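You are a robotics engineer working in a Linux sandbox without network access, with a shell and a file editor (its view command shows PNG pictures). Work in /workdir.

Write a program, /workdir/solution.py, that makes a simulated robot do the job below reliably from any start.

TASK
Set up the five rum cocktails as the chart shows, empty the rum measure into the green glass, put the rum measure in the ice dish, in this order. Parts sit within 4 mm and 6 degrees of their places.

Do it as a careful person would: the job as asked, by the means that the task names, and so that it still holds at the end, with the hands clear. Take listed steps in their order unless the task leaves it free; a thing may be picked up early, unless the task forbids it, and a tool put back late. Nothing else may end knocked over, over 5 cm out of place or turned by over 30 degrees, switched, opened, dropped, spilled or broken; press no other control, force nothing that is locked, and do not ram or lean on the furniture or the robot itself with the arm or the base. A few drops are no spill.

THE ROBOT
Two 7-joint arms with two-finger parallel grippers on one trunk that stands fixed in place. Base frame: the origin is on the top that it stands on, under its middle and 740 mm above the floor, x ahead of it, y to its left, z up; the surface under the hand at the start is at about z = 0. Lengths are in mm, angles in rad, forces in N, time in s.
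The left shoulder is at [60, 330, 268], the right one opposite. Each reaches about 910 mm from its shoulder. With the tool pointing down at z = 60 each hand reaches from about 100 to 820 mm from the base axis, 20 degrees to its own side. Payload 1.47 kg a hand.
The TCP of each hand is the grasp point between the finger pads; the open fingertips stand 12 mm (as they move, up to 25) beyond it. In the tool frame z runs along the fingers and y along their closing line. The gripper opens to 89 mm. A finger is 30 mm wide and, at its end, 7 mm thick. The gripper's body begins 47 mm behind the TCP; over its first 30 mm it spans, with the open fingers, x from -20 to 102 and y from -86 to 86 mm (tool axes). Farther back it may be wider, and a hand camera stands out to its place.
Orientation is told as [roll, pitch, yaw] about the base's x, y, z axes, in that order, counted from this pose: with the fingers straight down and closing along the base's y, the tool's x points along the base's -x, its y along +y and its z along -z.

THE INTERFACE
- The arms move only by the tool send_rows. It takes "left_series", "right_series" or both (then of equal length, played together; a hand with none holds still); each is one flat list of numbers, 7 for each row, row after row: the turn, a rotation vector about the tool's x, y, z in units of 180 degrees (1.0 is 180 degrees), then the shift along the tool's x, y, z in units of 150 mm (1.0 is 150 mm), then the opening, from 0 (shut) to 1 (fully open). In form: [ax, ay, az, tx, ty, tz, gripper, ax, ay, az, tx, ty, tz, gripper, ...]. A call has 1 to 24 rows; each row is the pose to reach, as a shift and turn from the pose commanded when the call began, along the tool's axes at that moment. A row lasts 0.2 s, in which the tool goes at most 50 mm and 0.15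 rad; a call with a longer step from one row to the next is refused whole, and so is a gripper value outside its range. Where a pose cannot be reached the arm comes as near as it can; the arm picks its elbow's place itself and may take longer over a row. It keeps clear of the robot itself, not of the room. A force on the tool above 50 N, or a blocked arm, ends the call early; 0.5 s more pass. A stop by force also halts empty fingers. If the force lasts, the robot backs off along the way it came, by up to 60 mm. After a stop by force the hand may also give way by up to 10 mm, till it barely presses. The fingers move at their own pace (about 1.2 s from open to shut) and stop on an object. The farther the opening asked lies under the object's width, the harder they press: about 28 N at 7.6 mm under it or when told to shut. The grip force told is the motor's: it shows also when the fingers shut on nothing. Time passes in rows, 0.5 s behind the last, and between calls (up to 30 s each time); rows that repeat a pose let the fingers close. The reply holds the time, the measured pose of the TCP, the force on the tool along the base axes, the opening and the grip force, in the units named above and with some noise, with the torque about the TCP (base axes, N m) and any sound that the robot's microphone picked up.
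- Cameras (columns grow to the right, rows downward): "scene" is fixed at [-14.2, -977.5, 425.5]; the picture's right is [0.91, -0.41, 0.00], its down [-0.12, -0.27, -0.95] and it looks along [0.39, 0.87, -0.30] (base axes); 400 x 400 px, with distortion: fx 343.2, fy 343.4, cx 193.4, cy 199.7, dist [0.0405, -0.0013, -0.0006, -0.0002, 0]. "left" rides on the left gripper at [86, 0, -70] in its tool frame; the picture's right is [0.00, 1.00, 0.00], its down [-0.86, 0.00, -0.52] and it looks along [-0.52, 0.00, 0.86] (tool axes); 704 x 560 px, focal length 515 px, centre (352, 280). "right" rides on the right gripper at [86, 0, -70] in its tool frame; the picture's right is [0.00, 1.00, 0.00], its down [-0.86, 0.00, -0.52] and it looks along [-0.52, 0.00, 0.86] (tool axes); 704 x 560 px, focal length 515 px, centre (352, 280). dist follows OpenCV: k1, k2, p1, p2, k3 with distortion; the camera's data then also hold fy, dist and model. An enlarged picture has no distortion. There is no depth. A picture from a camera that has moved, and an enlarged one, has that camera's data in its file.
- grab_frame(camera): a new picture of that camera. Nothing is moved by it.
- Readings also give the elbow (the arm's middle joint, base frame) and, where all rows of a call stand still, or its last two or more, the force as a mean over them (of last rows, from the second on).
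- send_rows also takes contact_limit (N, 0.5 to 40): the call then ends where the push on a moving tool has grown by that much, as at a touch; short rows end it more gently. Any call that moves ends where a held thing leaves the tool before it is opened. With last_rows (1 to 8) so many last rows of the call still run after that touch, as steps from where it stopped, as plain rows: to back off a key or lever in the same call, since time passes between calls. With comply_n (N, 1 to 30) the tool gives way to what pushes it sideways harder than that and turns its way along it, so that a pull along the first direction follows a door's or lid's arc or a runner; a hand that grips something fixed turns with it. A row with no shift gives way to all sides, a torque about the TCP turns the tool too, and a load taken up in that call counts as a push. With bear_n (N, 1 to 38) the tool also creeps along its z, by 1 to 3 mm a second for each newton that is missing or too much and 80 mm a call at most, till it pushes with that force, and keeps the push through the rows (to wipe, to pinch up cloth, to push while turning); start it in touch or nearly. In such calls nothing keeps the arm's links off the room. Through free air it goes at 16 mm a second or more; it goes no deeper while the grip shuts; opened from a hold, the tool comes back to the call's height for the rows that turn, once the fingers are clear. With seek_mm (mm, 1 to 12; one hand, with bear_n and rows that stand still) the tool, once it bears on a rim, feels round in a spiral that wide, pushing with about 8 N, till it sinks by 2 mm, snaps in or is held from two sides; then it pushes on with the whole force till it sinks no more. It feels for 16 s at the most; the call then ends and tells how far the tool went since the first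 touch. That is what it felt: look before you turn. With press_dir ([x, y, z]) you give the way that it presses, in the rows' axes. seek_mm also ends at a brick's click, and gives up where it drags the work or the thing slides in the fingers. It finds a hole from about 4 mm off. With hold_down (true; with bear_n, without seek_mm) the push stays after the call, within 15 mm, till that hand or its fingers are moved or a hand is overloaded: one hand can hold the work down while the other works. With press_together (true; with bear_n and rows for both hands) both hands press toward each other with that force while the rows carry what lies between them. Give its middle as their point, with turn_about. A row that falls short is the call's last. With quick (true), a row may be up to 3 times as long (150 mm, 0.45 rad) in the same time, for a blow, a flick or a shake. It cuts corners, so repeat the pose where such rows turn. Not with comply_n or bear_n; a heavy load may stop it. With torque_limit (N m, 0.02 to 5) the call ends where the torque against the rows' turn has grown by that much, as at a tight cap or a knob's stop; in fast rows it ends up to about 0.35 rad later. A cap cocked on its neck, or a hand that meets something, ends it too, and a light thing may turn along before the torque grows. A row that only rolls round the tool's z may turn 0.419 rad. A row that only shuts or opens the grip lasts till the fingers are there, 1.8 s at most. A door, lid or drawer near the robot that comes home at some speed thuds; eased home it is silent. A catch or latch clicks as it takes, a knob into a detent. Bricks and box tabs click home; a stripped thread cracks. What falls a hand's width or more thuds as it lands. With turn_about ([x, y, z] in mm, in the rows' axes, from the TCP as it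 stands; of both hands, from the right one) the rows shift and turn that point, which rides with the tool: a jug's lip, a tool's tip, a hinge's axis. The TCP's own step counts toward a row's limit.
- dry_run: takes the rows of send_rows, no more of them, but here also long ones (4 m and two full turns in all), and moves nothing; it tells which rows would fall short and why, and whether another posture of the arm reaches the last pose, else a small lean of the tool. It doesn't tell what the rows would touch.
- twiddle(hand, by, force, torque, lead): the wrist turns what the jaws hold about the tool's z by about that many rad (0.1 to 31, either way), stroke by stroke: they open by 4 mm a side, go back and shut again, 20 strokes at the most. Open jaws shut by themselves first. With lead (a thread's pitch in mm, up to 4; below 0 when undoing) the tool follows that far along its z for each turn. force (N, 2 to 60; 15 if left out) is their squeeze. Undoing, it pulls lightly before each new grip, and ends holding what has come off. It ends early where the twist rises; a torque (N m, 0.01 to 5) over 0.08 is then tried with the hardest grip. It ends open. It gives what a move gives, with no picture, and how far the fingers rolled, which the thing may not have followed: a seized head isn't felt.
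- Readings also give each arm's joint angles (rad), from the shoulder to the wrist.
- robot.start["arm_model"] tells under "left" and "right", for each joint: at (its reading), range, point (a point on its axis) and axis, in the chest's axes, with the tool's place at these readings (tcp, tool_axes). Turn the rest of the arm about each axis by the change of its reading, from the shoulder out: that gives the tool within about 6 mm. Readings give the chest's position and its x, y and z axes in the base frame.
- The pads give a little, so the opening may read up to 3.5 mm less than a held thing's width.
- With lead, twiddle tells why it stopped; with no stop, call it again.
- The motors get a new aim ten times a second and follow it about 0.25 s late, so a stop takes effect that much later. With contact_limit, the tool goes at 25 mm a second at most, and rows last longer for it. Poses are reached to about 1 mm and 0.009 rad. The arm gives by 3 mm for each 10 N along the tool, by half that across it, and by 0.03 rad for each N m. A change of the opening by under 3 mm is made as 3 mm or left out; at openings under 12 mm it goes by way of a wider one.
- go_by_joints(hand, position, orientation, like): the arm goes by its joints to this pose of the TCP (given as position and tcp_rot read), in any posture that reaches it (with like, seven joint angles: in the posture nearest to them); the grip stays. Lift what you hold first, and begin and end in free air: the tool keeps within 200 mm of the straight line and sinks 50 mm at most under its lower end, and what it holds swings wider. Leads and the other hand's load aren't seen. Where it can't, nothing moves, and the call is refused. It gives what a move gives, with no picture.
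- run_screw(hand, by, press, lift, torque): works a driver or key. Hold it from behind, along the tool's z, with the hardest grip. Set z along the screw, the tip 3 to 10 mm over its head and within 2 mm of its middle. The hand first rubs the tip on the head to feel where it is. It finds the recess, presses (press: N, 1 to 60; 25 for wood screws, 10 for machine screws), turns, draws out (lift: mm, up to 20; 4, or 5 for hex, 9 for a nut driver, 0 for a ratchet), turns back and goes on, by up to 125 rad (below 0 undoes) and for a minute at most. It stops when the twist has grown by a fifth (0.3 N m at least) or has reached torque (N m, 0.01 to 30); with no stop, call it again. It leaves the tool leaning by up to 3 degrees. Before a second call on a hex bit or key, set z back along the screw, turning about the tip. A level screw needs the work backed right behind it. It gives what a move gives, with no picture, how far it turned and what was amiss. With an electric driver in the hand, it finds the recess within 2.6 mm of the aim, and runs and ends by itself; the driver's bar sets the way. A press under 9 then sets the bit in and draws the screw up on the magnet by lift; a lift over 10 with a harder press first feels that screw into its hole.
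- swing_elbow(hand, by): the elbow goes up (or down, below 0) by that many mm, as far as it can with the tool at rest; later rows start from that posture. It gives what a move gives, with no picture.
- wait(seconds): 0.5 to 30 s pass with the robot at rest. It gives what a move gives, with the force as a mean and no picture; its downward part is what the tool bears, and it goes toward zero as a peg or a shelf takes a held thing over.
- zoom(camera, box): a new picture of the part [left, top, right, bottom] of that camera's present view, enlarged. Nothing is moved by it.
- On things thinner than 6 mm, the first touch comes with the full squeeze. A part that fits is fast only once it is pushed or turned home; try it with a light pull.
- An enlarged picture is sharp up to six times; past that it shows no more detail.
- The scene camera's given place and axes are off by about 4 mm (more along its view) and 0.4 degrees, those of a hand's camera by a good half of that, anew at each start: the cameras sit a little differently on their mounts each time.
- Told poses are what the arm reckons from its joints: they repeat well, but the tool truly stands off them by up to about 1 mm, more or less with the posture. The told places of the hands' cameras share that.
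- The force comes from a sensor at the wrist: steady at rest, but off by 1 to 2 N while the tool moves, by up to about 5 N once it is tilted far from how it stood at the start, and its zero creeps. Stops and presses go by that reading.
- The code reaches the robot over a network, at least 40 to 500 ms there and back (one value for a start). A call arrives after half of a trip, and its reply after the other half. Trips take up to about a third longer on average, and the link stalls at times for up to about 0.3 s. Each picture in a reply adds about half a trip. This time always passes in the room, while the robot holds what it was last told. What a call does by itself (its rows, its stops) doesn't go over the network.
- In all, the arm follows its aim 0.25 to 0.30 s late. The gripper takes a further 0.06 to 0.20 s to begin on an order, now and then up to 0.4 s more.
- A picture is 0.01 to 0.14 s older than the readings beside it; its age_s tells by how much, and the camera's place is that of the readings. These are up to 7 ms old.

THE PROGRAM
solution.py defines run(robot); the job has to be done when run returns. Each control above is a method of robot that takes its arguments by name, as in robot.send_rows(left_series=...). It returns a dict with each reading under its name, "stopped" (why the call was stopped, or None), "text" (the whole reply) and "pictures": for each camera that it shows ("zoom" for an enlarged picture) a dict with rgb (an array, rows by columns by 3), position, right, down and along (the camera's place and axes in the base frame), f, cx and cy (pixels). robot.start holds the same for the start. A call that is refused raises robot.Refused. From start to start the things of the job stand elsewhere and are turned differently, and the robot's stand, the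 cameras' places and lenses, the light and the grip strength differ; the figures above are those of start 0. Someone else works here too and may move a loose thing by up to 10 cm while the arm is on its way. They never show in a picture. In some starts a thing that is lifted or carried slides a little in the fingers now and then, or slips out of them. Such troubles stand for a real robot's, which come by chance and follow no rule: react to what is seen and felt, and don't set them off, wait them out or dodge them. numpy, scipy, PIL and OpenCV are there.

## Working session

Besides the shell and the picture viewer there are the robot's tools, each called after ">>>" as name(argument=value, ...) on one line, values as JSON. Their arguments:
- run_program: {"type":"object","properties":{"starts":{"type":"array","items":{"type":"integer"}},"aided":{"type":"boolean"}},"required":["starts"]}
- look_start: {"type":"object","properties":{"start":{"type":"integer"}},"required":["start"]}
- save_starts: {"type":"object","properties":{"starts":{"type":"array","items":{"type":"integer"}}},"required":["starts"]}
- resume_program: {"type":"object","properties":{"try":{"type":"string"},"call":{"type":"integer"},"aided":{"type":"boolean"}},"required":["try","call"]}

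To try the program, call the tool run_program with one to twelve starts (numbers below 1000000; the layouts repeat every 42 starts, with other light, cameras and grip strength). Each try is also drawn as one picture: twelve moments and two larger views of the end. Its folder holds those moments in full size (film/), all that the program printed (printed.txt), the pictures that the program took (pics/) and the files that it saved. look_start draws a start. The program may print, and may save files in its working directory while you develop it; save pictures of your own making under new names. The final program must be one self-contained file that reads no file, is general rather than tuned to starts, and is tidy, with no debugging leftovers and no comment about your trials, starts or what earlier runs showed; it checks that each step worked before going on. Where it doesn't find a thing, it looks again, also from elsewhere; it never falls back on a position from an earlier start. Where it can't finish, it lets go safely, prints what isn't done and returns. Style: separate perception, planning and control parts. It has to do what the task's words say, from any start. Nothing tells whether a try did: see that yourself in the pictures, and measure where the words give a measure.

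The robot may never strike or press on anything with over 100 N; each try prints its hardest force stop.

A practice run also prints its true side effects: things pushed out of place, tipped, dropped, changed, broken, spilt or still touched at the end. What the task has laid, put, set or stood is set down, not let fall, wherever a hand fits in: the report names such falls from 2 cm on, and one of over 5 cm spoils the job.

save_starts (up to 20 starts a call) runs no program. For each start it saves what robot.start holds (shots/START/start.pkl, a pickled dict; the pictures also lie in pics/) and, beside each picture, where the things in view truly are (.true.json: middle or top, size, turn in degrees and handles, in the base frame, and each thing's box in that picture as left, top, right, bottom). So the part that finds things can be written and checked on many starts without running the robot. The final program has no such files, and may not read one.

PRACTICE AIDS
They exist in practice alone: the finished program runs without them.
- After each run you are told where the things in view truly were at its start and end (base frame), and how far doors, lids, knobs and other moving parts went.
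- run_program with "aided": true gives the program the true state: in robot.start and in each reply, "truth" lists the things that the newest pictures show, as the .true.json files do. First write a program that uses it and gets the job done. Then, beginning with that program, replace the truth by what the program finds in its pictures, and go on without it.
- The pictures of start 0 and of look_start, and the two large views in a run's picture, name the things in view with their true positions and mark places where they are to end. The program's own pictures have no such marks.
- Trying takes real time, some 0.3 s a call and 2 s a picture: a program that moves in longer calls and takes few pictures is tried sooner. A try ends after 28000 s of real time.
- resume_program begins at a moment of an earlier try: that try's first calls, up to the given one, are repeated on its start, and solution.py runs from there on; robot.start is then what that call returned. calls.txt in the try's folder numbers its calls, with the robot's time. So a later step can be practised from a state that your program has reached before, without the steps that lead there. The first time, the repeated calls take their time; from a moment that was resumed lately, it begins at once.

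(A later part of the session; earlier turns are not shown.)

```bash
cd /workdir && cat src/3_planning.py src/4_control.py
```

```text
# ======================================================================================
# Planning
# ======================================================================================

CARRY_HEIGHT = 190.0  # of the TCP; what hangs from the hand then clears every garnish
CHART_FOOT, CHART_LEAN, CHART_HEIGHT = 500.0, np.radians(20), 265.0
ANY_HEADING = np.radians(np.arange(0, 360, 15))
POUR_PATH = (  # the tip in degrees, and how far the lip is inside and above the glass's rim
    (22, 11, 42), (32, 12, 30), (45, 13, 20),
    (60, 14, 16), (75, 15, 14), (90, 17, 14), (105, 20, 14),
)


class Arm:
    """The kinematics of one arm, for judging poses before the robot is asked about them."""

    def __init__(self, model, chest):
        self.rest = np.array(model["at"])
        self.low, self.high = np.array(model["range"]).T
        self.points = np.array(model["point"]) + chest
        self.axes = np.array(model["axis"])
        self.tcp = np.array(model["tcp"]) + chest
        self.tool = np.array(model["tool_axes"]).T
        self.shoulder = self.points[0]
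        self.swing_sense, self.roll_sense = np.sign(self.axes[[0, 6], 2])

    def azimuth(self, place):
        return np.arctan2(place[1] - self.shoulder[1], place[0] - self.shoulder[0])

    def twist(self, pose):
        """The heading against the arm's own direction: 0 in the middle of the wrist's range."""
        return wrap(pose.heading - self.azimuth(pose.place) - np.pi)

    def forward(self, joints):
        """Joint points, joint axes, TCP and tool axes for many postures at once."""
        turn, shift = np.tile(np.eye(3), (len(joints), 1, 1)), np.zeros((len(joints), 3))
        points, axes = [], []
        for point, axis, angles in zip(self.points, self.axes, (joints - self.rest).T):
            points.append(turn @ point + shift)
            axes.append(turn @ axis)
            turn = turn @ Rotation.from_rotvec(angles[:, None] * axis).as_matrix()
            shift = points[-1] - turn @ point
        return np.stack(points, 1), np.stack(axes, 1), turn @ self.tcp + shift, turn @ self.tool

    def postures(self, poses):
        """Elbow-up postures for the poses, and how much room (rad) each leaves to the limits."""
        places, tools = np.array([p.place for p in poses]), np.array([p.axes for p in poses])
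        joints = np.tile([0.0, -0.2, 0.0, 1.9, 0.0, 1.4, 0.0], (len(poses), 1))
        joints[:, 0] = [self.swing_sense * self.azimuth(place) for place in places]
        joints[:, 6] = [self.roll_sense * self.twist(pose) for pose in poses]
        for step in range(36):
            points, axes, tcp, tool = self.forward(joints)
            turn = Rotation.from_matrix(tools @ tool.transpose(0, 2, 1)).as_rotvec()
            error = np.hstack([(places - tcp) / 300, turn])[..., None]
            jacobian = np.concatenate([np.cross(axes, tcp[:, None] - points) / 300, axes], 2)
            inverse = jacobian @ np.linalg.inv(
                jacobian.transpose(0, 2, 1) @ jacobian + 1e-3 * np.eye(6))
            pull = (joints * [0, 0, -0.4, 0, -0.1, 0, 0])[..., None] * (step < 28)
            change = (inverse @ (error - jacobian.transpose(0, 2, 1) @ pull) + pull)[..., 0]
            joints += change / np.maximum(1, np.abs(change).max(1, keepdims=True) / 0.3)
        slack = np.minimum(joints - self.low, self.high - joints).min(1)
        return joints, np.where(np.abs(error).max((1, 2)) < 0.01, slack, -1.0)

    def link_spheres(self, joints):
        """Spheres (x, y, z, radius) along the forearm and the wrist."""
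        points = self.forward(joints)[0]
        elbow, wrist, flange = points[:, 3], points[:, 5], points[:, 6]
        middles = [wrist + (elbow - wrist) * share for share in (0, 0.2, 0.4, 0.7)]
        middles = np.stack(middles + [(wrist + flange) / 2], 1)
        return np.concatenate([middles, np.full(middles.shape[:2] + (1,), 55.0)], 2)


def hand_spheres(opening):
    """Spheres (x, y, z, radius) in the tool's axes that fill the hand at this opening."""
    tip, half = tip_reach(opening), opening / 2
    spheres = [(90, 0, -81, 19), (58, 0, -106, 9), (0, 0, -180, 42), (0, 0, -225, 48)]
    for side in (-1, 1):
        spheres += [(x, side * (half + 3.5), tip - 3.5, 3.5) for x in (-12, 0, 12)]
        spheres += [(x, side * (half + 6.5), tip - back, 6.5)
                    for x in (-9, 9) for back in (16, 27, 38)]
        spheres += [(0, side * (half + 12), tip - 48, 11), (0, side * (half + 26), tip - 60, 9),
                    (0, side * (half * 0.8 + 43), tip - 76, 10)]
        spheres += [(0, side * 27, -70, 27), (0, side * 20, -102, 33), (0, side * 14, -132, 37)]
    return np.array(spheres, float)


def spheres_at(poses, spheres):
    middles = np.array([spheres[:, :3] @ pose.axes.T + pose.place for pose in poses])
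    return np.concatenate([middles, np.broadcast_to(spheres[:, 3:], (*middles.shape[:2], 1))], 2)


def block_gap(blocks, spheres):
    """The least distance to upright blocks for each set of spheres (sets, spheres, 4).

    A block is x, y, yaw, half length, half width, corner radius and the height of its top.
    """
    x, y, yaw, half_x, half_y, corner, top = np.reshape(blocks, (-1, 7)).T
    dx, dy, z = spheres[..., :1] - x, spheres[..., 1:2] - y, spheres[..., 2:3]
    out_x = np.abs(dx * np.cos(yaw) + dy * np.sin(yaw)) - half_x
    out_y = np.abs(dy * np.cos(yaw) - dx * np.sin(yaw)) - half_y
    aside = np.hypot(np.maximum(out_x, 0), np.maximum(out_y, 0)) - corner
    gaps = np.where((aside > 0) & (z > top), np.hypot(aside, z - top), np.maximum(aside, z - top))
    return (gaps - spheres[..., 3:]).min((1, 2), initial=1000.0)


def trunk_gap(arm, spheres, own_radius):
    """The gap to the middle post and the arms' columns, with the margins that the robot keeps."""
    x, y, _ = arm.shoulder
    return block_gap([(x, y, 0, 0, 0, own_radius, 330), (x, -y, 0, 0, 0, 97, 350),
                      (0, 0, 0, 0, 0, 60, 110), (-20, 0, 0, 0, 0, own_radius - 35, 800)], spheres)


class Room:
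    """What must not be touched: the things on the counter, the counter and the charts."""

    def __init__(self, world, without=()):
        things = world.things()
        self.blocks = [(*thing.foot[:2], thing.yaw, *thing.outline) for thing in things
                       if thing not in without]
        # The charts lean back from behind everything that stands on the counter.
        self.chart_foot = max([CHART_FOOT] + [thing.foot[0] + 35 for thing in things])

    def gap(self, spheres):
        x, z, radius = spheres[..., 0], spheres[..., 2], spheres[..., 3]
        chart = (self.chart_foot - x) * np.cos(CHART_LEAN) + z * np.sin(CHART_LEAN)
        fixed = np.minimum(np.maximum(chart, z - CHART_HEIGHT), z + 10) - radius
        return np.minimum(block_gap(self.blocks, spheres), fixed.min(1))


@dataclass
class Way:
    """One way to do a stage of a step: the poses that it passes, and how good it is."""

    poses: list
    merit: float = 0.0


def rank(arm, room, candidates, opening, load=None):
    """The candidates (lists of poses of one length) that are in reach and clear, best first."""
    poses = [pose for candidate in candidates for pose in candidate]
    if not poses:
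        return []
    joints, slack = arm.postures(poses)
    hand, links = spheres_at(poses, hand_spheres(opening)), arm.link_spheres(joints)
    gap = np.minimum(room.gap(hand), room.gap(links) / 2)
    if load is not None:
        gap = np.minimum(gap, room.gap(spheres_at(poses, load)))
    trunk = np.minimum(trunk_gap(arm, hand, 85), trunk_gap(arm, links, 45))
    twist = np.abs([arm.twist(pose) for pose in poses])
    bend = np.abs(joints[:, [2, 4]]).sum(1)
    gap, slack, trunk = (np.reshape(v, (len(candidates), -1)).min(1) for v in (gap, slack, trunk))
    twist, bend = (np.reshape(v, (len(candidates), -1)).max(1) for v in (twist, bend))
    merit = (np.minimum(gap / 10, 1) + np.minimum(slack, 0.5) + np.minimum(trunk / 25, 1)
             - 0.05 * twist - 0.1 * bend)
    good = (gap >= 2) & (slack > -0.03) & (trunk > -15) & (twist < 3.0)
    return sorted((Way(candidates[k], merit[k]) for k in np.flatnonzero(good)),
                  key=lambda way: -way.merit)


@dataclass(frozen=True)
class Hold:
    """How a kind of thing is held."""

    width: float  # of the thing between the fingers
    opening: float  # on the way to it
    squeezes: tuple  # the openings to ask for, the gentlest first
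    height: float  # of the grip over the thing's foot
    by_tips: bool  # the height is that of the fingertips, else that of the TCP
    turns: tuple  # the headings that suit the thing, against its own yaw
    tilts: tuple  # the tilts that may be used, the best first

    def foot(self, tilt):
        """Where the thing's foot is in the tool's axes."""
        grip = [-12 * tilt * (len(self.turns) == 4), 0, tip_reach(self.width)]
        return np.multiply(grip, self.by_tips) - aimed(0, tilt).axes[2] * self.height


def hold_for(kind):
    leans = (0.0, 0.25, -0.25, 0.45, -0.45, 0.65, -0.65)
    if kind in FRUIT_SIZES:  # barely squeezed: fruit is soft
        height = FRUIT_SIZES[kind][1] - 14
        return Hold(FRUIT_THICKNESS, 18.0, (6.3, 6.15, 6.0), height, True, (0, np.pi), leans)
    if kind == "ice":  # by its top edge: the fingers do not fit into a glass with it
        return Hold(ICE_SIDE, 46.0, (26.0,), ICE_SIDE - 7, True, tuple(ANY_HEADING[::6]), leans)
    if kind == "measure":  # leaning against the way that it will be tipped
        return Hold(42.0, 66.0, (36.0,), 40.0, False, tuple(ANY_HEADING),
                    (0.95, 1.1, 0.8, -0.65, -0.8))
    return Hold(57.0, 76.0, (50.0,), 62.0, False, tuple(ANY_HEADING), (0.0, 0.3, 0.6, -0.3, 0.85))


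def from_above(pose):
    """The poses on the way straight down to a pose."""
    return [pose.raised_to(max(CARRY_HEIGHT, pose.place[2] + 35)), pose.shifted(35 * UP), pose]


def ways_to(arm, room, hold, tilt, foot, yaw):
    """The ways down to where a thing held so has its foot here and is turned by yaw."""
    poses = [aimed(yaw + turn, tilt).bringing(hold.foot(tilt), foot) for turn in hold.turns]
    return rank(arm, room, [from_above(pose) for pose in poses], hold.opening)


def pouring(foot, upright, onward, glass):
    """Poses that tip the held measure toward `onward` over a glass, its lip coming down as it tips.

    `foot` is the measure's, in the tool's axes; in the pose `upright` it stands upright.
    """
    lip = foot + upright.axes.T @ (MEASURE_RADIUS * onward + MEASURE_HEIGHT * UP)
    poses = []
    for tip, inside, above in POUR_PATH:
        turn = Rotation.from_rotvec(np.radians(tip) * np.cross(UP, onward)).as_matrix()
        spot = glass.foot + (inside - RIM_RADIUS) * onward + (GLASS_HEIGHT + above) * UP
        poses.append(Pose.of(spot, turn @ upright.axes).bringing(lip, spot))
    return [poses[0].raised_to(max(CARRY_HEIGHT, poses[0].place[2]))] + poses


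def ways_to_pour(arm, room, hold, tilt, glass):
    """The hand swings over from the tilt that it has. Tipping a little askew, it passes
    beside the upright, which helps near a column."""
    foot, upright = hold.foot(tilt), aimed(0, tilt).axes
    load = [(*(foot + upright.T @ [*(radius - 5) * bearing(angle)[:2], z]), 5)
            for radius, z in ((MEASURE_FOOT_RADIUS, 4), (19, 28), (MEASURE_RADIUS, 52))
            for angle in ANY_HEADING[::3]]
    spheres = np.vstack([hand_spheres(hold.width), load])
    ways = []
    for skew in (0, 0.3, -0.3, 0.55, -0.55):
        candidates = []
        for heading in ANY_HEADING:
            onward = -np.sign(tilt) * bearing(heading + skew)
            poses = pouring(foot, aimed(heading, tilt), onward, glass)
            lift = max(8 - room.gap(spheres_at(poses, spheres)).min(), 0)
            if lift < 16:
                candidates.append([pose.shifted(lift * UP) for pose in poses])
        for way in rank(arm, room, candidates, hold.width, np.array(load)):
            ways.append(Way(way.poses, way.merit - 0.5 * abs(skew)))
    return sorted(ways, key=lambda way: -way.merit)


def sweep(arm, start, goal, start_twist=None, count=12):
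    """Poses between two poses that keep the wrist in its range and the hand off its own column."""
    start_twist = arm.twist(start) if start_twist is None else start_twist
    keep_off = min(290.0, *(level_distance(end.place, arm.shoulder) for end in (start, goal)))
    poses = []
    for share in np.arange(1, count + 1) / count:
        place = start.place + share * (goal.place - start.place)
        short = keep_off - level_distance(place, arm.shoulder)
        place = place + max(short, 0) * bearing(arm.azimuth(place))
        twist = start_twist + share * (arm.twist(goal) - start_twist)
        lean = (start.angles + share * (goal.angles - start.angles))[1:]
        poses.append(Pose(place, arm.azimuth(place) + np.pi + twist, *lean))
    return poses


def routes(arm, room, start, start_twist, goal, opening):
    """Routes through free air from one pose to another: the direct one, then some that turn
    the hand in the open. The ones that keep well clear come first."""
    height = max(start.place[2], goal.place[2])
    found = [sweep(arm, start, goal, start_twist)]
    for rise in (0, 130):
        for share in (0.5, 0.0, 1.0):
            place = np.array([370.0, start.place[1] + share * (goal.place[1] - start.place[1]),
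                              height + rise])
            facing = arm.azimuth(place) + np.pi
            first = replace(start, place=place, heading=facing + np.clip(start_twist, -3, 3))
            second = replace(first, heading=facing + arm.twist(goal))
            found.append(sweep(arm, start, first, start_twist, 6)
                         + sweep(arm, first, second, count=8) + sweep(arm, second, goal, count=6))

    def gap(poses):
        hand = spheres_at(poses, hand_spheres(opening))
        return np.minimum(room.gap(hand), trunk_gap(arm, hand, 85) + 15).min()

    enough = min(15.0, gap([start, goal]) - 1)
    gaps = [min(gap(route), enough) for route in found]
    order = sorted(range(len(found)), key=lambda k: -gaps[k])
    return [found[k] for k in order if gaps[k] >= min(enough, 0)]


# ======================================================================================
# Control
# ======================================================================================

ROWS_PER_CALL = 24
TOUCHED = "as much as was asked"  # in the reply to a call that ended at its contact limit


class Hand:
    """One arm with its gripper and camera. It tracks the pose that it last commanded."""

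    def __init__(self, robot, side):
        self.robot, self.side = robot, side
        self.arm = Arm(robot.start["arm_model"][side], np.array(robot.start["chest position"]))
        self.outward = np.sign(self.arm.shoulder[1])
        self.opening = FULL_OPENING
        self.mount = Mount()
        self.parked = False
        self.accept(robot.start)

    # ---- readings

    def accept(self, reading):
        """Take the measured pose for the commanded one."""
        self.reading = reading
        self.aim_place, self.aim_axes = self.place, self.axes

    def read(self, name):
        return np.array(self.reading[f"{self.side}_{name}"], float)

    @property
    def place(self):
        return self.read("position")

    @property
    def axes(self):
        return Rotation.from_euler("xyz", self.read("tcp_rot")).as_matrix() @ TOOL_DOWN

    @property
    def pose(self):
        """The commanded pose."""
        return Pose.of(self.aim_place, self.aim_axes)

    @property
    def twist(self):
        """Arm.twist of the present pose, on the side of the range where the wrist really is."""
        roll = self.arm.roll_sense * self.read("joint angles")[6]
        return roll + wrap(self.arm.twist(self.pose) - roll)

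    def in_tool(self, point):
        return self.axes.T @ (point - self.place)

    def in_base(self, tool_point):
        return self.place + self.axes @ tool_point

    def rest(self, seconds=0.5):
        self.reading = self.robot.wait(seconds=seconds)

    def look(self):
        picture = self.robot.grab_frame(camera=self.side)["pictures"][self.side]
        return View(picture, self.mount, float(self.read("width")))

    # ---- moves

    def series(self, poses):
        """The rows for the poses. Their turns run on smoothly past half a turn."""
        rows, last = [], np.zeros(3)
        for pose in poses:
            turn = Rotation.from_matrix(self.aim_axes.T @ pose.axes).as_rotvec() / np.pi
            other = turn - 2 * turn / max(np.linalg.norm(turn), 1e-9)
            last = min((turn, other), key=lambda vector: np.linalg.norm(vector - last))
            shift = self.aim_axes.T @ (pose.place - self.aim_place) / 150
            rows += [*last, *shift, self.opening / FULL_OPENING]
        return {f"{self.side}_series": [float(value) for value in rows]}

    def can_follow(self, route, then=()):
        """Ask the robot whether the route, thinned out to fit a call, and what follows is in reach."""
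        stride = -(-len(route) // (ROWS_PER_CALL - len(then)))
        try:
            reply = self.robot.dry_run(**self.series([*route[::-stride][::-1], *then]))
        except self.robot.Refused:
            return False
        return "fall short" not in reply["text"]

    def send(self, poses, **options):
        """Send one call. Returns whether it was ended by the touch that was asked for."""
        start, goal = self.aim_place, poses[-1]
        self.parked = False
        self.reading = self.robot.send_rows(**self.series(poses), **options)
        why = self.reading["stopped"]
        if not why and np.linalg.norm(self.place - goal.place) < 10:
            self.aim_place, self.aim_axes = goal.place, goal.axes
            return False
        if why and TOUCHED in why:
            line = (goal.place - start) / max(np.linalg.norm(goal.place - start), 1e-6)
            self.aim_place = start + line * (line @ (self.place - start))
            return True
        self.accept(self.reading)
        raise Trouble(why or f"the {self.side} arm fell short")

    def follow(self, poses, step=40.0, turn=0.13, **options):
        """Pass through the poses, easing in and out, by at most `step` mm and `turn` rad a row."""
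        path = np.array([[*pose.place, *pose.angles] for pose in [self.pose, *poses]])
        path[:, 3] = np.unwrap(path[:, 3])
        legs = np.diff(path, axis=0)
        effort = np.max([np.linalg.norm(legs[:, :3], axis=1) / step,
                            np.abs(legs[:, 3:]) @ [1, 0.5, 0.5] / turn,
                            np.linalg.norm(legs[:, 3:], axis=1) / turn], 0)
        clock = np.concatenate([[0], np.cumsum(effort + 1e-9)])
        calls = int(clock[-1] // (ROWS_PER_CALL - 4)) + 1
        span = clock[-1] / calls
        pace = np.array([0.4, *np.ones(int(np.ceil(max(span - 0.8, 0)))), 0.4, 0])
        for call in range(calls):
            moments = span * (call + np.cumsum(pace) / pace.sum())
            rows = np.stack([np.interp(moments, clock, column) for column in path.T], 1)
            if self.send([Pose(row[:3], *row[3:]) for row in rows], **options):
                return True
        return False

    def shift(self, by, **options):
        return self.follow([self.pose.shifted(by)], **options)

    def rise(self, height=CARRY_HEIGHT, **options):
        if self.aim_place[2] < height - 1:
            self.follow([self.pose.raised_to(height)], **options)

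    def lower(self, by, limit, step=4.0):
        """Go down until the push grows by `limit`. Returns whether something was touched."""
        return self.shift(-by * UP, step=step, contact_limit=limit)

    def settle(self, tool_point, target, within):
        """Correct the arm's small following error until a point of the tool is at the target.

        The joints ignore very small steps, so each correction is made with a little hop.
        `within` holds the tolerances along the heading, across it and in height.
        """
        frame = np.array([bearing(self.pose.heading), bearing(self.pose.heading + np.pi / 2), UP])
        for attempt in range(8):
            error = target - self.in_base(tool_point)
            if np.all(np.abs(frame @ error) < np.multiply(within, 1 + 0.1 * attempt)):
                break
            goal = self.pose.shifted(error * (1.0 if np.linalg.norm(error) > 1.2 else 0.7))
            self.send([goal.shifted(3 * UP), goal, goal, goal])

    def swing_to(self, pose, like):
        """Go to a pose with the tool straight down by the joints, in a posture like this one."""
        try:
            self.accept(self.robot.go_by_joints(
                hand=self.side, position=[float(value) for value in pose.place],
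                orientation=[0.0, 0.0, float(wrap(pose.heading))], like=[float(v) for v in like]))
        except self.robot.Refused:
            return False
        return not self.reading["stopped"]

    def set_opening(self, opening):
        self.opening = opening
        self.send([self.pose])

    def holds(self, width):
        return self.read("finger_force") > 1.0 and abs(self.read("width") - width) < 4.0
```

```bash
cd /workdir && cat src/5_job.py src/2_stub.py src/9_dev.py tools/build.py tools/pz.py tools/data.py
```

```text
# ======================================================================================
# The job
# ======================================================================================

PARKED_JOINTS = (0.43, -1.13, -0.92, 1.96, -0.88, 1.92, 0.87)  # elbow back and out of the way
GENTLY = dict(step=18.0, turn=0.09)


@dataclass
class Grasp:
    """A thing in a hand."""

    hand: Hand
    thing: Thing
    hold: Hold
    tilt: float
    foot: np.ndarray  # of the thing, in the tool's axes
    ways: list  # for each stage that is to come


class Bartender:
    def __init__(self, robot):
        self.hands = [Hand(robot, "left"), Hand(robot, "right")]
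        self.world = World()

    # ---- getting about

    def find_route(self, hand, ways, room):
        """The first of the best ways that the robot agrees to, and the route to it."""
        for way in ways[:8]:
            for route in routes(hand.arm, room, hand.pose, hand.twist, way.poses[0], hand.opening)[:2]:
                if hand.can_follow(route, way.poses[1:] + [way.poses[-1].shifted(-6 * UP)]):
                    return way, route
        return None, None

    def travel(self, hand, ways, room, **speed):
        """Go to the first pose of one of the ways, and return that way's poses."""
        hand.rise(**speed)
        way, route = self.find_route(hand, ways, room)
        if way is None:
            raise Trouble(f"the {hand.side} hand finds no way there")
        hand.follow(route, **speed)
        return way.poses

    def swing(self, hand, pose, like):
        """Swing an empty hand by the joints; that is done high up and away from the charts."""
        hand.rise()
        x, y, z = hand.aim_place
        if z > 300 and x < 420 and hand.swing_to(pose, like):
            return True
        for place in ([np.clip(x, 330, 400), y, 330], [370, hand.outward * 200, 330],
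                      [350, hand.outward * 450, 360]):
            twist = np.clip(hand.twist, -2.6, 2.6)
            way = Way([Pose(np.array(place, float), hand.arm.azimuth(place) + np.pi + twist)])
            route = self.find_route(hand, [way], Room(self.world))[1]
            if route:
                hand.follow(route)
                if hand.swing_to(pose, like):
                    return True
        return False

    def park(self, hand):
        if not hand.parked:
            spot = Pose(np.array([160.0, hand.outward * 700, 340.0]), -hand.outward * 1.8)
            hand.parked = self.swing(hand, spot, PARKED_JOINTS)
            if not hand.parked:
                print("park refused")

    def make_ready(self, hand):
        """Get the other arm out of the way, and this arm's elbow up."""
        for other in self.hands:
            if other is not hand:
                self.park(other)
        if hand.parked or abs(hand.read("joint angles")[2]) > 0.9:
            place = np.array([350.0, hand.outward * 130, 320.0])
            pose = Pose(place, hand.arm.azimuth(place) + np.pi)
            self.swing(hand, pose, hand.arm.postures([pose])[0][0])
            hand.parked = False
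        hand.rise()

    def arrange(self, things, stages):
        """Choose which of the things to take, with which hand and how, so that all the stages
        after the pick are in reach as well. A stage maps an arm, a room, a hold and a tilt to ways."""
        hold = hold_for(things[0].kind)
        plans = []
        for tilt in hold.tilts:
            for thing in things:
                room = Room(self.world, [thing])
                for hand in self.hands:
                    ways = [ways_to(hand.arm, room, hold, tilt, thing.foot, thing.yaw)]
                    for stage in stages:
                        ways.append(ways[-1] and stage(hand.arm, room, hold, tilt))
                    if all(ways):
                        merit = min(w[0].merit for w in ways) - abs(abs(tilt) - hold.tilts[0])
                        merit += 0.1 * (not hand.parked)
                        plans.append((merit, hand, thing, tilt, ways, room))
        for merit, hand, thing, tilt, ways, room in sorted(plans, key=lambda plan: -plan[0])[:10]:
            self.make_ready(hand)
            agreed = []
            for stage in ways[::-1]:
                way = self.find_route(hand, stage, room)[0]
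                if way is None:
                    break
                agreed.insert(0, [way] + [other for other in stage if other is not way])
            else:
                print("plan", hand.side, tilt, round(merit, 2))
                return Grasp(hand, thing, hold, tilt, hold.foot(tilt), agreed)
        raise Trouble("neither hand reaches")

    # ---- looking

    def survey(self):
        views = []
        for hand in self.hands:
            hand.look()
            self.make_ready(hand)
            for y in (130, 380, 630):
                pose = aimed(hand.outward * np.pi / 2, CAMERA_SLANT).bringing(CAMERA_PLACE, [310, hand.outward * y, 520])
                self.travel(hand, [Way([pose])], Room(self.world))
                views.append(hand.look())
        find_all(views, self.world)

    # ---- taking and setting down

    def take(self, things, stages, **speed):
        for _ in range(3):
            grasp = self.arrange(things, stages)
            hand, thing, hold = grasp.hand, grasp.thing, grasp.hold
            hand.set_opening(hold.opening)
            grip = self.travel(hand, grasp.ways.pop(0), Room(self.world, [thing]))[-1]
            was = thing.foot
            locate(hand.look(), thing)
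            if level_distance(was, thing.foot) > 15:
                continue
            turn = min(hold.turns, key=lambda turn: abs(wrap(thing.yaw + turn - grip.heading)))
            heading = thing.yaw + turn if len(hold.turns) <= 4 else grip.heading
            grip = aimed(heading, grasp.tilt).bringing(grasp.foot, thing.foot)
            drop = thing.outline[3] + 12 - (grip.place[2] - 25)
            hand.follow([grip.shifted(drop * UP)])
            was = thing.foot
            locate(hand.look(), thing)
            if level_distance(was, thing.foot) > 15:
                continue
            break
        if thing.kind in FRUIT_SIZES:
            for side in (-1, 1):
                aside = [grip.shifted((drop + 20) * UP + side * 70 * bearing(heading + np.pi / 2))]
                if hand.can_follow(aside):
                    hand.follow(aside)
                    hand.look()
        grip = aimed(heading, grasp.tilt).bringing(grasp.foot, thing.foot)
        hand.follow([grip.shifted(drop * UP)])
        if hand.lower(drop, 4):
            raise Trouble(f"the fingers met something on the way to the {thing.kind}")
        hand.settle(grasp.foot, thing.foot, (1.0, 0.6, 0.7))
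        for squeeze in hold.squeezes:
            hand.set_opening(squeeze)
            if hand.holds(hold.width):
                break
            hand.set_opening(hold.opening)
        else:
            raise Trouble(f"the {thing.kind} is not in the fingers")
        grasp.foot = hand.in_tool(thing.foot) * [1, 0, 1]
        hand.shift(18 * UP, step=6)
        hand.rise(**speed)
        hand.look()
        return grasp

    def bring(self, grasp, **speed):
        return self.travel(grasp.hand, grasp.ways.pop(0), Room(self.world, [grasp.thing]), **speed)

    def hover(self, grasp, foot, heading=None, **speed):
        heading = grasp.hand.pose.heading if heading is None else heading
        grasp.hand.follow([aimed(heading, grasp.tilt).bringing(grasp.foot, foot)], **speed)

    # ---- the steps

    def place_glass(self, colour):
        world = self.world
        glass = world.glasses[colour]
        grasp = self.take([glass], [lambda *how: ways_to(*how, world.well(colour), 0)])
        hand = grasp.hand
        self.bring(grasp)
        locate(hand.look(), world.board)
        self.hover(grasp, world.well(colour) + 15 * UP)
        locate(hand.look(), world.board)
        well = world.well(colour)
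        hand.settle(grasp.foot, well + 13 * UP, (0.4, 0.4, 1.5))
        hand.lower(18, 3, 3)
        print(colour, "foot at", hand.in_base(grasp.foot) - well)
        hand.set_opening(70)
        hand.shift(60 * UP)
        glass.foot = well
        locate(hand.look(), glass)
        hand.rise()

    def add_ice(self, colour, turn):
        world = self.world
        glass = world.glasses[colour]

        def release(tilt):
            return glass.foot + (GLASS_HEIGHT + 1.5 - 6 * abs(tilt) - hold_for("ice").height) * UP

        grasp = self.take(world.ice, [lambda arm, room, hold, tilt: ways_to(
            arm, Room(world, [glass]), hold, tilt, release(tilt), world.board.yaw + turn)])
        hand = grasp.hand
        world.ice.remove(grasp.thing)
        self.bring(grasp)
        locate(hand.look(), glass)
        self.hover(grasp, glass.foot + (GLASS_HEIGHT + 8) * UP)
        locate(hand.look(), glass)
        above = glass.foot + (GLASS_HEIGHT + 4) * UP
        hand.settle(grasp.foot, above, (0.8, 0.8, 1.0))
        if hand.lower(above[2] - release(grasp.tilt)[2], 2, 3):
            print("touched", hand.in_base(grasp.foot) - release(grasp.tilt))
            hand.shift(1.0 * UP)
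        hand.set_opening(35)
        hand.shift(45 * UP)
        hand.look()
        hand.rise()

    def garnish(self, colour, kind):
        world = self.world
        glass = world.glasses[colour]
        slit = FRUIT_SIZES[kind][2]
        outward = world.board.yaw + FRUIT_BEARING

        def seat():
            return glass.foot + RIM_RADIUS * bearing(outward) + (GLASS_HEIGHT - slit) * UP

        grasp = self.take([fruit for fruit in world.fruit if fruit.kind == kind], [
            lambda arm, room, hold, tilt: ways_to(arm, Room(world, [glass]), hold, tilt, seat(), outward)])
        hand = grasp.hand
        world.fruit.remove(grasp.thing)
        self.bring(grasp)
        locate(hand.look(), glass)
        self.hover(grasp, seat() + (slit + 6) * UP)
        locate(hand.look(), glass)
        hand.settle(grasp.foot, seat() + (slit + 3) * UP, (0.3, 0.8, 1.0))
        touched = hand.lower(slit + 3, 1.5, 1.5)
        print(colour, kind, touched, "foot at", hand.in_base(grasp.foot) - seat(), hand.read("contact_force"))
        hand.look()
        hand.set_opening(grasp.hold.opening)
        world.garnishes[colour] = Thing(kind, seat(), outward)
        hand.shift(30 * UP, step=10)
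        hand.look()
        hand.rise()

    def add_rum(self):
        world = self.world
        measure, glass = world.measure, world.glasses["green"]
        grasp = self.take([measure], [lambda *how: ways_to_pour(*how, glass),
                                      lambda *how: ways_to(*how, world.dish.point(0, 0, DISH_FLOOR), 0)], **GENTLY)
        hand = grasp.hand
        poses = self.bring(grasp, **GENTLY)
        was = glass.foot
        locate(hand.look(), glass)
        poses = [pose.shifted(glass.foot - was) for pose in poses]
        hand.follow(poses[1:2], **GENTLY)
        hand.look()
        hand.rest(2)
        print("before", hand.read("contact_force"))
        hand.follow(poses[2:], step=6, turn=0.04)
        hand.rest(3)
        hand.look()
        hand.follow(poses[-2:0:-1], step=15, turn=0.1)
        hand.rest(2)
        print("after", hand.read("contact_force"))
        hand.look()
        self.bring(grasp)
        locate(hand.look(), world.dish)
        floor = world.dish.point(0, 0, DISH_FLOOR)
        self.hover(grasp, floor + 18 * UP)
        hand.look()
        hand.settle(grasp.foot, floor + 16 * UP, (0.8, 0.8, 2))
        hand.lower(22, 2, 3)
        hand.set_opening(grasp.hold.opening)
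        measure.foot = floor
        hand.shift(50 * UP)
        hand.look()
        hand.rise()

    def serve(self):
        self.survey()
        steps = [(self.place_glass, colour) for colour in COLOURS]
        steps += [(self.add_ice, colour, turn) for colour, _, turn in CHART if turn is not None]
        steps += [(self.garnish, colour, kind) for colour, kind, _ in CHART]
        steps += [(self.add_rum,)]
        for step, *arguments in steps:
            step(*arguments)
        for hand in self.hands:
            self.park(hand)


def run(robot):
    Bartender(robot).serve()


class Mount: pass
class View:
    def __init__(s,picture,mount,width): s.truth=picture.get('truth')
def _thing(t):
    n=t['name']
    if n=='dish': return Thing('dish',np.array([*t['top'][:2],0.]),np.radians(t['yaw']))
    k={'tasting':'board','garnish':'rack','rum':'measure'}.get(n.split()[0],n.split()[0])
    if n in('ice dish','recipe chart','leaflet') or 'centre' not in t: return Thing('x',np.zeros(3))
    th=Thing(k,np.array([*t['centre'][:2],t['foot_top_z'][0]],float),np.radians(t['yaw']))
    if n.endswith('glass'): th.kind,th.colour='glass',k
    return th
def find_all(views,world):
    T={}
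    for v in views:
        for t in v.truth: T[t['name'],tuple(t.get('centre',t.get('top',[0])))]=_thing(t)
    T=list(T.values())
    world.glasses={t.colour:t for t in T if t.kind=='glass'}
    world.fruit=[t for t in T if t.kind in FRUIT_SIZES]
    world.ice=[t for t in T if t.kind=='ice']
    for k in['board','dish','measure']: setattr(world,k,[t for t in T if t.kind==k][0])
    world.rack=Thing('rack',at_height(np.mean([f.foot for f in world.fruit],0),0),world.fruit[0].yaw)
    for f in world.fruit:
        f.foot=world.rack.point(0,34*round((f.foot-world.rack.foot)@bearing(f.yaw+np.pi/2)/34),5)
def locate(view,thing):
    c=[_thing(t) for t in view.truth]
    c=[t for t in c if t.kind==thing.kind and t.colour==thing.colour]
    if c:
        t=min(c,key=lambda t:np.linalg.norm(t.foot-thing.foot))
        d=level_distance(t.foot,thing.foot)
        if d>3: print('MOVED',thing.kind,round(d))
        if thing.kind not in('board',*FRUIT_SIZES) or d>2: thing.foot,thing.yaw=t.foot,t.yaw
    else: print('NOT SEEN',thing.kind)


# ---- development logging
import pickle as _pickle, time as _time, traceback as _tb, dataclasses as _dc, copy as _copy
_run = run
_RESUME = None
class _Log:
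    def __init__(s, robot):
        s._r=robot; s.start=robot.start; s.Refused=robot.Refused; s.log=[]; s.n=0; s.t0=_time.time(); s.spent={}
    def __getattr__(s,name):
        def call(**kw):
            t=_time.time()
            try: r=getattr(s._r,name)(**kw)
            except s.Refused as x: print('REFUSED',name,str(x)[:150]); raise
            s.n+=1
            s.spent[name]=s.spent.get(name,0)+_time.time()-t
            e={k:v for k,v in r.items() if k not in('pictures','text')}
            e['call']=name; e['kw']=kw; e['n']=s.n
            e['stack']=[(f.name,f.lineno) for f in _tb.extract_stack() if 'solution' in f.filename][2:-1]
            if name=='dry_run' or r.get('stopped'): e['text']=r['text']
            e['pics']={c:{k:v for k,v in p.items() if k!='rgb'} for c,p in r.get('pictures',{}).items()}
            for p in r.get('pictures',{}).values(): p['truth']=r.get('truth')
            s.log.append(e)
            if r.get('stopped') and 'as much as was asked' not in r['stopped']: print('STOP',r['stopped'])
            for k in r:
                if 'sound' in k or 'heard' in k or 'micro' in k: print('SOUND',k,r[k])
            if name=='dry_run' and 'short' in r['text']: print('DRY',r['text'][r['text'].find('('):][:70])
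            return r
        return call
def _restore(v):
    if isinstance(v,dict): return Thing(**v) if 'kind' in v else {k:_restore(x) for k,x in v.items()}
    return [_restore(x) for x in v] if isinstance(v,list) else v
def run(robot):
    import builtins,sys
    np.set_printoptions(precision=2,suppress=True)
    L=_Log(robot); out=[]; pr=builtins.print; points=[]; res=_pickle.loads(_RESUME) if _RESUME else None; live=[not res]
    if res: L.start={**res['start'],**robot.start}; L.n=res['n']
    def hook(name):
        f=getattr(Bartender,name)
        def g(self,*a):
            if not live[0]:
                if (name,a)!=res['key']: return
                live[0]=True; self.world.__dict__.update(_restore(res['world']))
                for h,d in zip(self.hands,res['hands']): h.mount.__dict__.update(d.pop('mount')); h.__dict__.update(d)
            points.append(_copy.deepcopy(dict(n=L.n,key=(name,a),world=_dc.asdict(self.world),hands=[dict(mount=h.mount.__dict__,**{k:getattr(h,k) for k in('opening','parked','aim_place','aim_axes')}) for h in self.hands])))
            print('==',name,*a)
            return f(self,*a)
        setattr(Bartender,name,g)
    for name in('survey','place_glass','add_ice','garnish','add_rum'): hook(name)
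    builtins.print=lambda *a,**k: out.append(f'[{L.n}] '+' '.join(str(x) for x in a))
    try: _run(L)
    except Exception: out.append('EXC '+' < '.join(f'{f.name}:{f.lineno}' for f in _tb.extract_tb(sys.exc_info()[2])[:1:-1])[:300]+' '+repr(sys.exc_info()[1]))
    finally:
        builtins.print=pr
        out.append(f'real {_time.time()-L.t0:.0f}s '+str({k:round(v) for k,v in L.spent.items()}))
        open('log.txt','w').write('\n'.join(out)+'\n')
        print('\n'.join(o[:420] for o in out[-2:]))
        _pickle.dump({'start':{k:v for k,v in L.start.items() if k!='pictures'},'log':L.log,'points':points},open('log.pkl','wb'))
"""build.py stub|dev|final [out] [RUNDIR CALL]  (resume at the step that began after CALL)"""
import sys,pickle
mode=sys.argv[1]
parts={'stub':['1_facts','2_stub','3_planning','4_control','5_job','9_dev'],
       'dev':['1_facts','2_perception','3_planning','4_control','5_job','9_dev'],
       'final':['1_facts','2_perception','3_planning','4_control','5_job']}[mode]
out=sys.argv[2] if len(sys.argv)>2 and sys.argv[2]!='-' else '/workdir/solution.py'
s=''.join(open(f'/workdir/src/{p}.py').read() for p in parts)
if mode=='final': s=''.join(l for l in s.splitlines(True) if '#dev' not in l)
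if len(sys.argv)>3:
    d=pickle.load(open(sys.argv[3]+'/log.pkl','rb'))
    p=[p for p in d['points'] if p['n']==int(sys.argv[4])][0]
    p['start']={k:d['start'][k] for k in('arm_model','chest position')}
    s=s.replace('_RESUME = None','_RESUME = '+repr(pickle.dumps(p)))
open(out,'w').write(s)
"""perception test helpers"""
import sys,types,glob,pickle,json,cv2,numpy as np
sys.path.insert(0,'/workdir/tools')
from data import frames,picture
from mont import mont
np.set_printoptions(precision=2,suppress=True,linewidth=170)
def load(*parts):
    S=types.ModuleType('S');sys.modules['S']=S
    src=''.join(open(f'/workdir/src/{p}.py').read() for p in parts)
    open('/tmp/S.py','w').write(src)
    exec(compile(src,'/tmp/S.py','exec'),S.__dict__);return S
def tool_of(S,r,side):
    return np.array(r[side+'_position'],float),S.Rotation.from_euler('xyz',r[side+'_tcp_rot']).as_matrix()@S.TOOL_DOWN
def view_of(S,fr,cam=None):
    p=picture(fr);t=tool_of(S,fr['r'],fr['side'])
    v=S.View(p['rgb'],cam or S.Camera.as_told(p,*t),*t);v.hide_fingers(fr['width']);return v
def start_view(S,n,side,cal=True):
    d=pickle.load(open(f'/workdir/shots/{n}/start.pkl','rb'))
    p={k:(np.array(v) if isinstance(v,(list,tuple)) else v) for k,v in d['pictures'][side].items()}
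    t=tool_of(S,d,side);c=S.Camera.as_told(p,*t)
    if cal: c=S.calibrated(c,[p['rgb']])
    v=S.View(p['rgb'],c,*t);v.hide_fingers(d[side+'_width'])
    v.truth=json.load(open(glob.glob(f'/workdir/shots/{n}/pics/*{side}.true.json')[0]));return v
def load_run(S,run):
    F=frames('/workdir/runs/'+run);cams={}
    for side in('left','right'):
        G=[f for f in F if f['side']==side and f['step'] and f['step'][0]=='survey' and f['width']>88]
        cams[side]=S.calibrated(S.Camera.as_told(picture(G[0]),*tool_of(S,G[0]['r'],side)),[picture(f)['rgb'] for f in G])
    for f in F: f['view']=lambda f=f: view_of(S,f,cams[f['side']])
    return F,cams
RUNS=['024_start26','024_start5','024_start8','024_start17','020_start0','020_start2']
def draw(view,solids=(),origin=None,axes=None,im=None,col=(0,255,0),k=1):
    if im is None:
        im=cv2.resize((view.rgb*(0.6+0.4*view.clear[...,None])).astype(np.uint8)[:,:,::-1],None,fx=k,fy=k,interpolation=cv2.INTER_CUBIC)
    if solids:
        P=view.outline([(origin+c@axes.T,s) for c,s in solids])[0]
        for u in (view.project(P)+0.5)*k-0.5: cv2.circle(im,(int(u[0]*8),int(u[1]*8)),8,col,-1,cv2.LINE_AA,3)
    return im
def rect(v,o,u,w,hu,hw,s,grid=10):
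    a=np.arange(-hu*s,hu*s+1)/s;b=np.arange(-hw*s,hw*s+1)/s
    P=np.array(o,float)+a[None,:,None]*np.array(u)+b[::-1,None,None]*np.array(w)
    uv=v.project(P).astype(np.float32)
    im=np.clip(cv2.remap(v.rgb,uv,None,cv2.INTER_CUBIC),0,255).astype(np.uint8)[:,:,::-1].copy()
    if grid:
        ov=im.copy()
        for x in range(-int(hu//grid)*grid,int(hu)+1,grid): cv2.line(ov,(int((x+hu)*s),0),(int((x+hu)*s),9999),(255,255,0) if x else (255,0,255),1)
        for y in range(-int(hw//grid)*grid,int(hw)+1,grid): cv2.line(ov,(0,int((hw-y)*s)),(9999,int((hw-y)*s)),(255,255,0) if y else (255,0,255),1)
        im=cv2.addWeighted(im,.6,ov,.4,0)
    return im
def tr(f,name): return [t for t in f['truth'] if t['name'].startswith(name)]
NAMES={'glass':'glass','measure':'rum measure','board':'tasting board','dish':'dish','rack':'garnish rack','ice':'ice block'}
def truths(T,kind):
    """list of (foot,yaw,name) from truth entries"""
    out={}
    for t in T:
        n=t['name']
        if n==NAMES.get(kind) or (kind=='glass' and n.endswith('glass')) or n.startswith(kind+' w'):
            p=np.array([*t.get('centre',t.get('top'))[:2],t.get('foot_top_z',[0])[0]],float)
            out[tuple(p)]=(p,np.radians(t['yaw']),n)
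        if kind=='rack' and n=='orange wheel' and t['foot_top_z'][0]==5 and not any(x['name']=='garnish rack' for x in T):
            a=np.radians(t['yaw']);p=np.array([t['centre'][0]+68*np.sin(a),t['centre'][1]-68*np.cos(a),0]);out[tuple(p)]=(p,a,'rack')
    return list(out.values())
def load_sets(S):
    out=[]
    for a,d,t in pickle.load(open('/tmp/sets.pkl','rb')):
        v=S.View.__new__(S.View);v.__dict__.update(d);v.camera=S.Camera(**d['camera'])
        out.append((a,v,t['things'] if isinstance(t,dict) else t))
    return out
def wake(v):
    import copy
    w=copy.copy(v);w.rgb=v.rgb.astype(np.float32);w.clear=v.clear.astype(np.float32);return w
"""frames(run) -> list of dict(path, pic (camera data), entry) for each grab_frame/zoom of a logged run"""
import pickle,glob,os,re,cv2,numpy as np
def frames(run):
    d=pickle.load(open(run+'/log.pkl','rb'))
    files=sorted(f for f in glob.glob(run+'/pics/*.png') if not os.path.basename(f).startswith('000_'))
    ents=[e for e in d['log'] if e['call'] in('grab_frame','zoom')]
    assert len(files)==len(ents),(len(files),len(ents))
    out=[];pts=d.get('points',[])
    for f,e in zip(files,ents):
        side=e['kw']['camera']
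        pic=dict(list(e['pics'].values())[0])
        step=[p['key'] for p in pts if p['n']<e['n']]
        r=([x for x in d['log'][:[x['n'] for x in d['log']].index(e['n'])] if 'left_position' in x] or [d['start']])[-1]
        out.append(dict(r=r,path=f,pic=pic,e=e,side=side,n=e['n'],step=step[-1] if step else None,
                        where=[s[0] for s in e['stack']],line=[s[1] for s in e['stack']],truth=e.get('truth'),width=r.get(side+'_width')))
    return out
def picture(fr):
    p={k:(np.array(v,float) if isinstance(v,(list,tuple)) else v) for k,v in fr['pic'].items()}
    p['rgb']=cv2.imread(fr['path'])[:,:,::-1].copy();return p
```

```bash
cd /workdir && ls runs | tail -12 && ls runs/024_start5 && ls runs/024_start5/film | head -30 && cat runs/024_start5/printed.txt && cat runs/024_start5/log.txt | head -70
```

```text
017_start0
018_start0
019_start0
020_start0
020_start2
021_start0
022_start0
023_start0
024_start17
024_start26
024_start5
024_start8
calls.txt
film
film.png
log.pkl
log.txt
pics
printed.txt
solution.py
00_0s.png
01_25s.png
02_63s.png
03_85s.png
04_109s.png
05_143s.png
06_200s.png
07_251s.png
08_310s.png
09_385s.png
10_529s.png
11_618s.png
[458] after [-1.2  0.5  1.1]
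real 651s {'grab_frame': 89, 'go_by_joints': 22, 'dry_run': 22, 'send_rows': 497, 'wait': 9}
[0] == survey
[23] == place_glass green
[26] plan right -0.3 2.18
[47] green foot at [ 0.39  0.8  -0.1 ]
[51] == place_glass blue
[57] plan left 0.0 2.5
[79] blue foot at [0.1  0.07 0.  ]
[83] == place_glass orange
[85] plan left 0.3 2.24
[105] orange foot at [-0.44 -0.03 -0.  ]
[109] == place_glass yellow
[110] DRY (row 9: the arm is stretched; short by 5.0 mm and 0.0 rad; no clear po
[111] DRY (row 16: the arm is stretched; short by 6.0 mm and 0.052 rad; no clear
[117] plan right -0.3 2.08
[141] yellow foot at [ 0.15 -0.01 -0.1 ]
[145] == place_glass red
[147] plan right 0.0 2.43
[168] red foot at [-0.9  -0.34 -0.3 ]
[172] == add_ice green 0.0
[174] plan right 0.0 2.27
[198] == add_ice blue 0.4363323129985824
[204] plan left 0.0 2.24
[228] == add_ice orange 0.8726646259971648
[230] plan left -0.25 2.12
[255] == garnish green lime
[256] DRY (row 9: the arm is stretched; short by 9.0 mm and 0.017 rad; no clear 
[257] DRY (row 6: the arm is stretched; short by 10.0 mm and 0.0 rad; no clear p
[263] plan right 0.0 2.12
[289] green lime False foot at [ 0.21 -0.08  0.3 ] [-0.6  0.2  0.4]
[294] == garnish blue lime
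[296] plan right -0.25 2.0
[322] blue lime False foot at [0.09 0.24 0.44] [-0.7  0.8  0. ]
[327] == garnish orange orange
[329] plan right 0.0 2.19
[351] MOVED glass 3
[356] orange orange False foot at [-0.03 -0.02  0.1 ] [ 0.4 -0.3 -0.4]
[361] == garnish yellow pineapple
[363] plan right 0.0 2.36
[390] yellow pineapple True foot at [ 0.67 -0.14 22.1 ] [-0.3 -0.2  0. ]
[395] == garnish red lemon
[397] plan right 0.0 2.55
[424] red lemon False foot at [-0.84  0.13  0.6 ] [-0.5  0.1  0.1]
[429] == add_rum
[432] plan right 0.95 1.98
[452] before [-1.3  0.4  1.4]
[458] after [-1.2  0.5  1.1]
real 651s {'grab_frame': 89, 'go_by_joints': 22, 'dry_run': 22, 'send_rows': 497, 'wait': 9}
```

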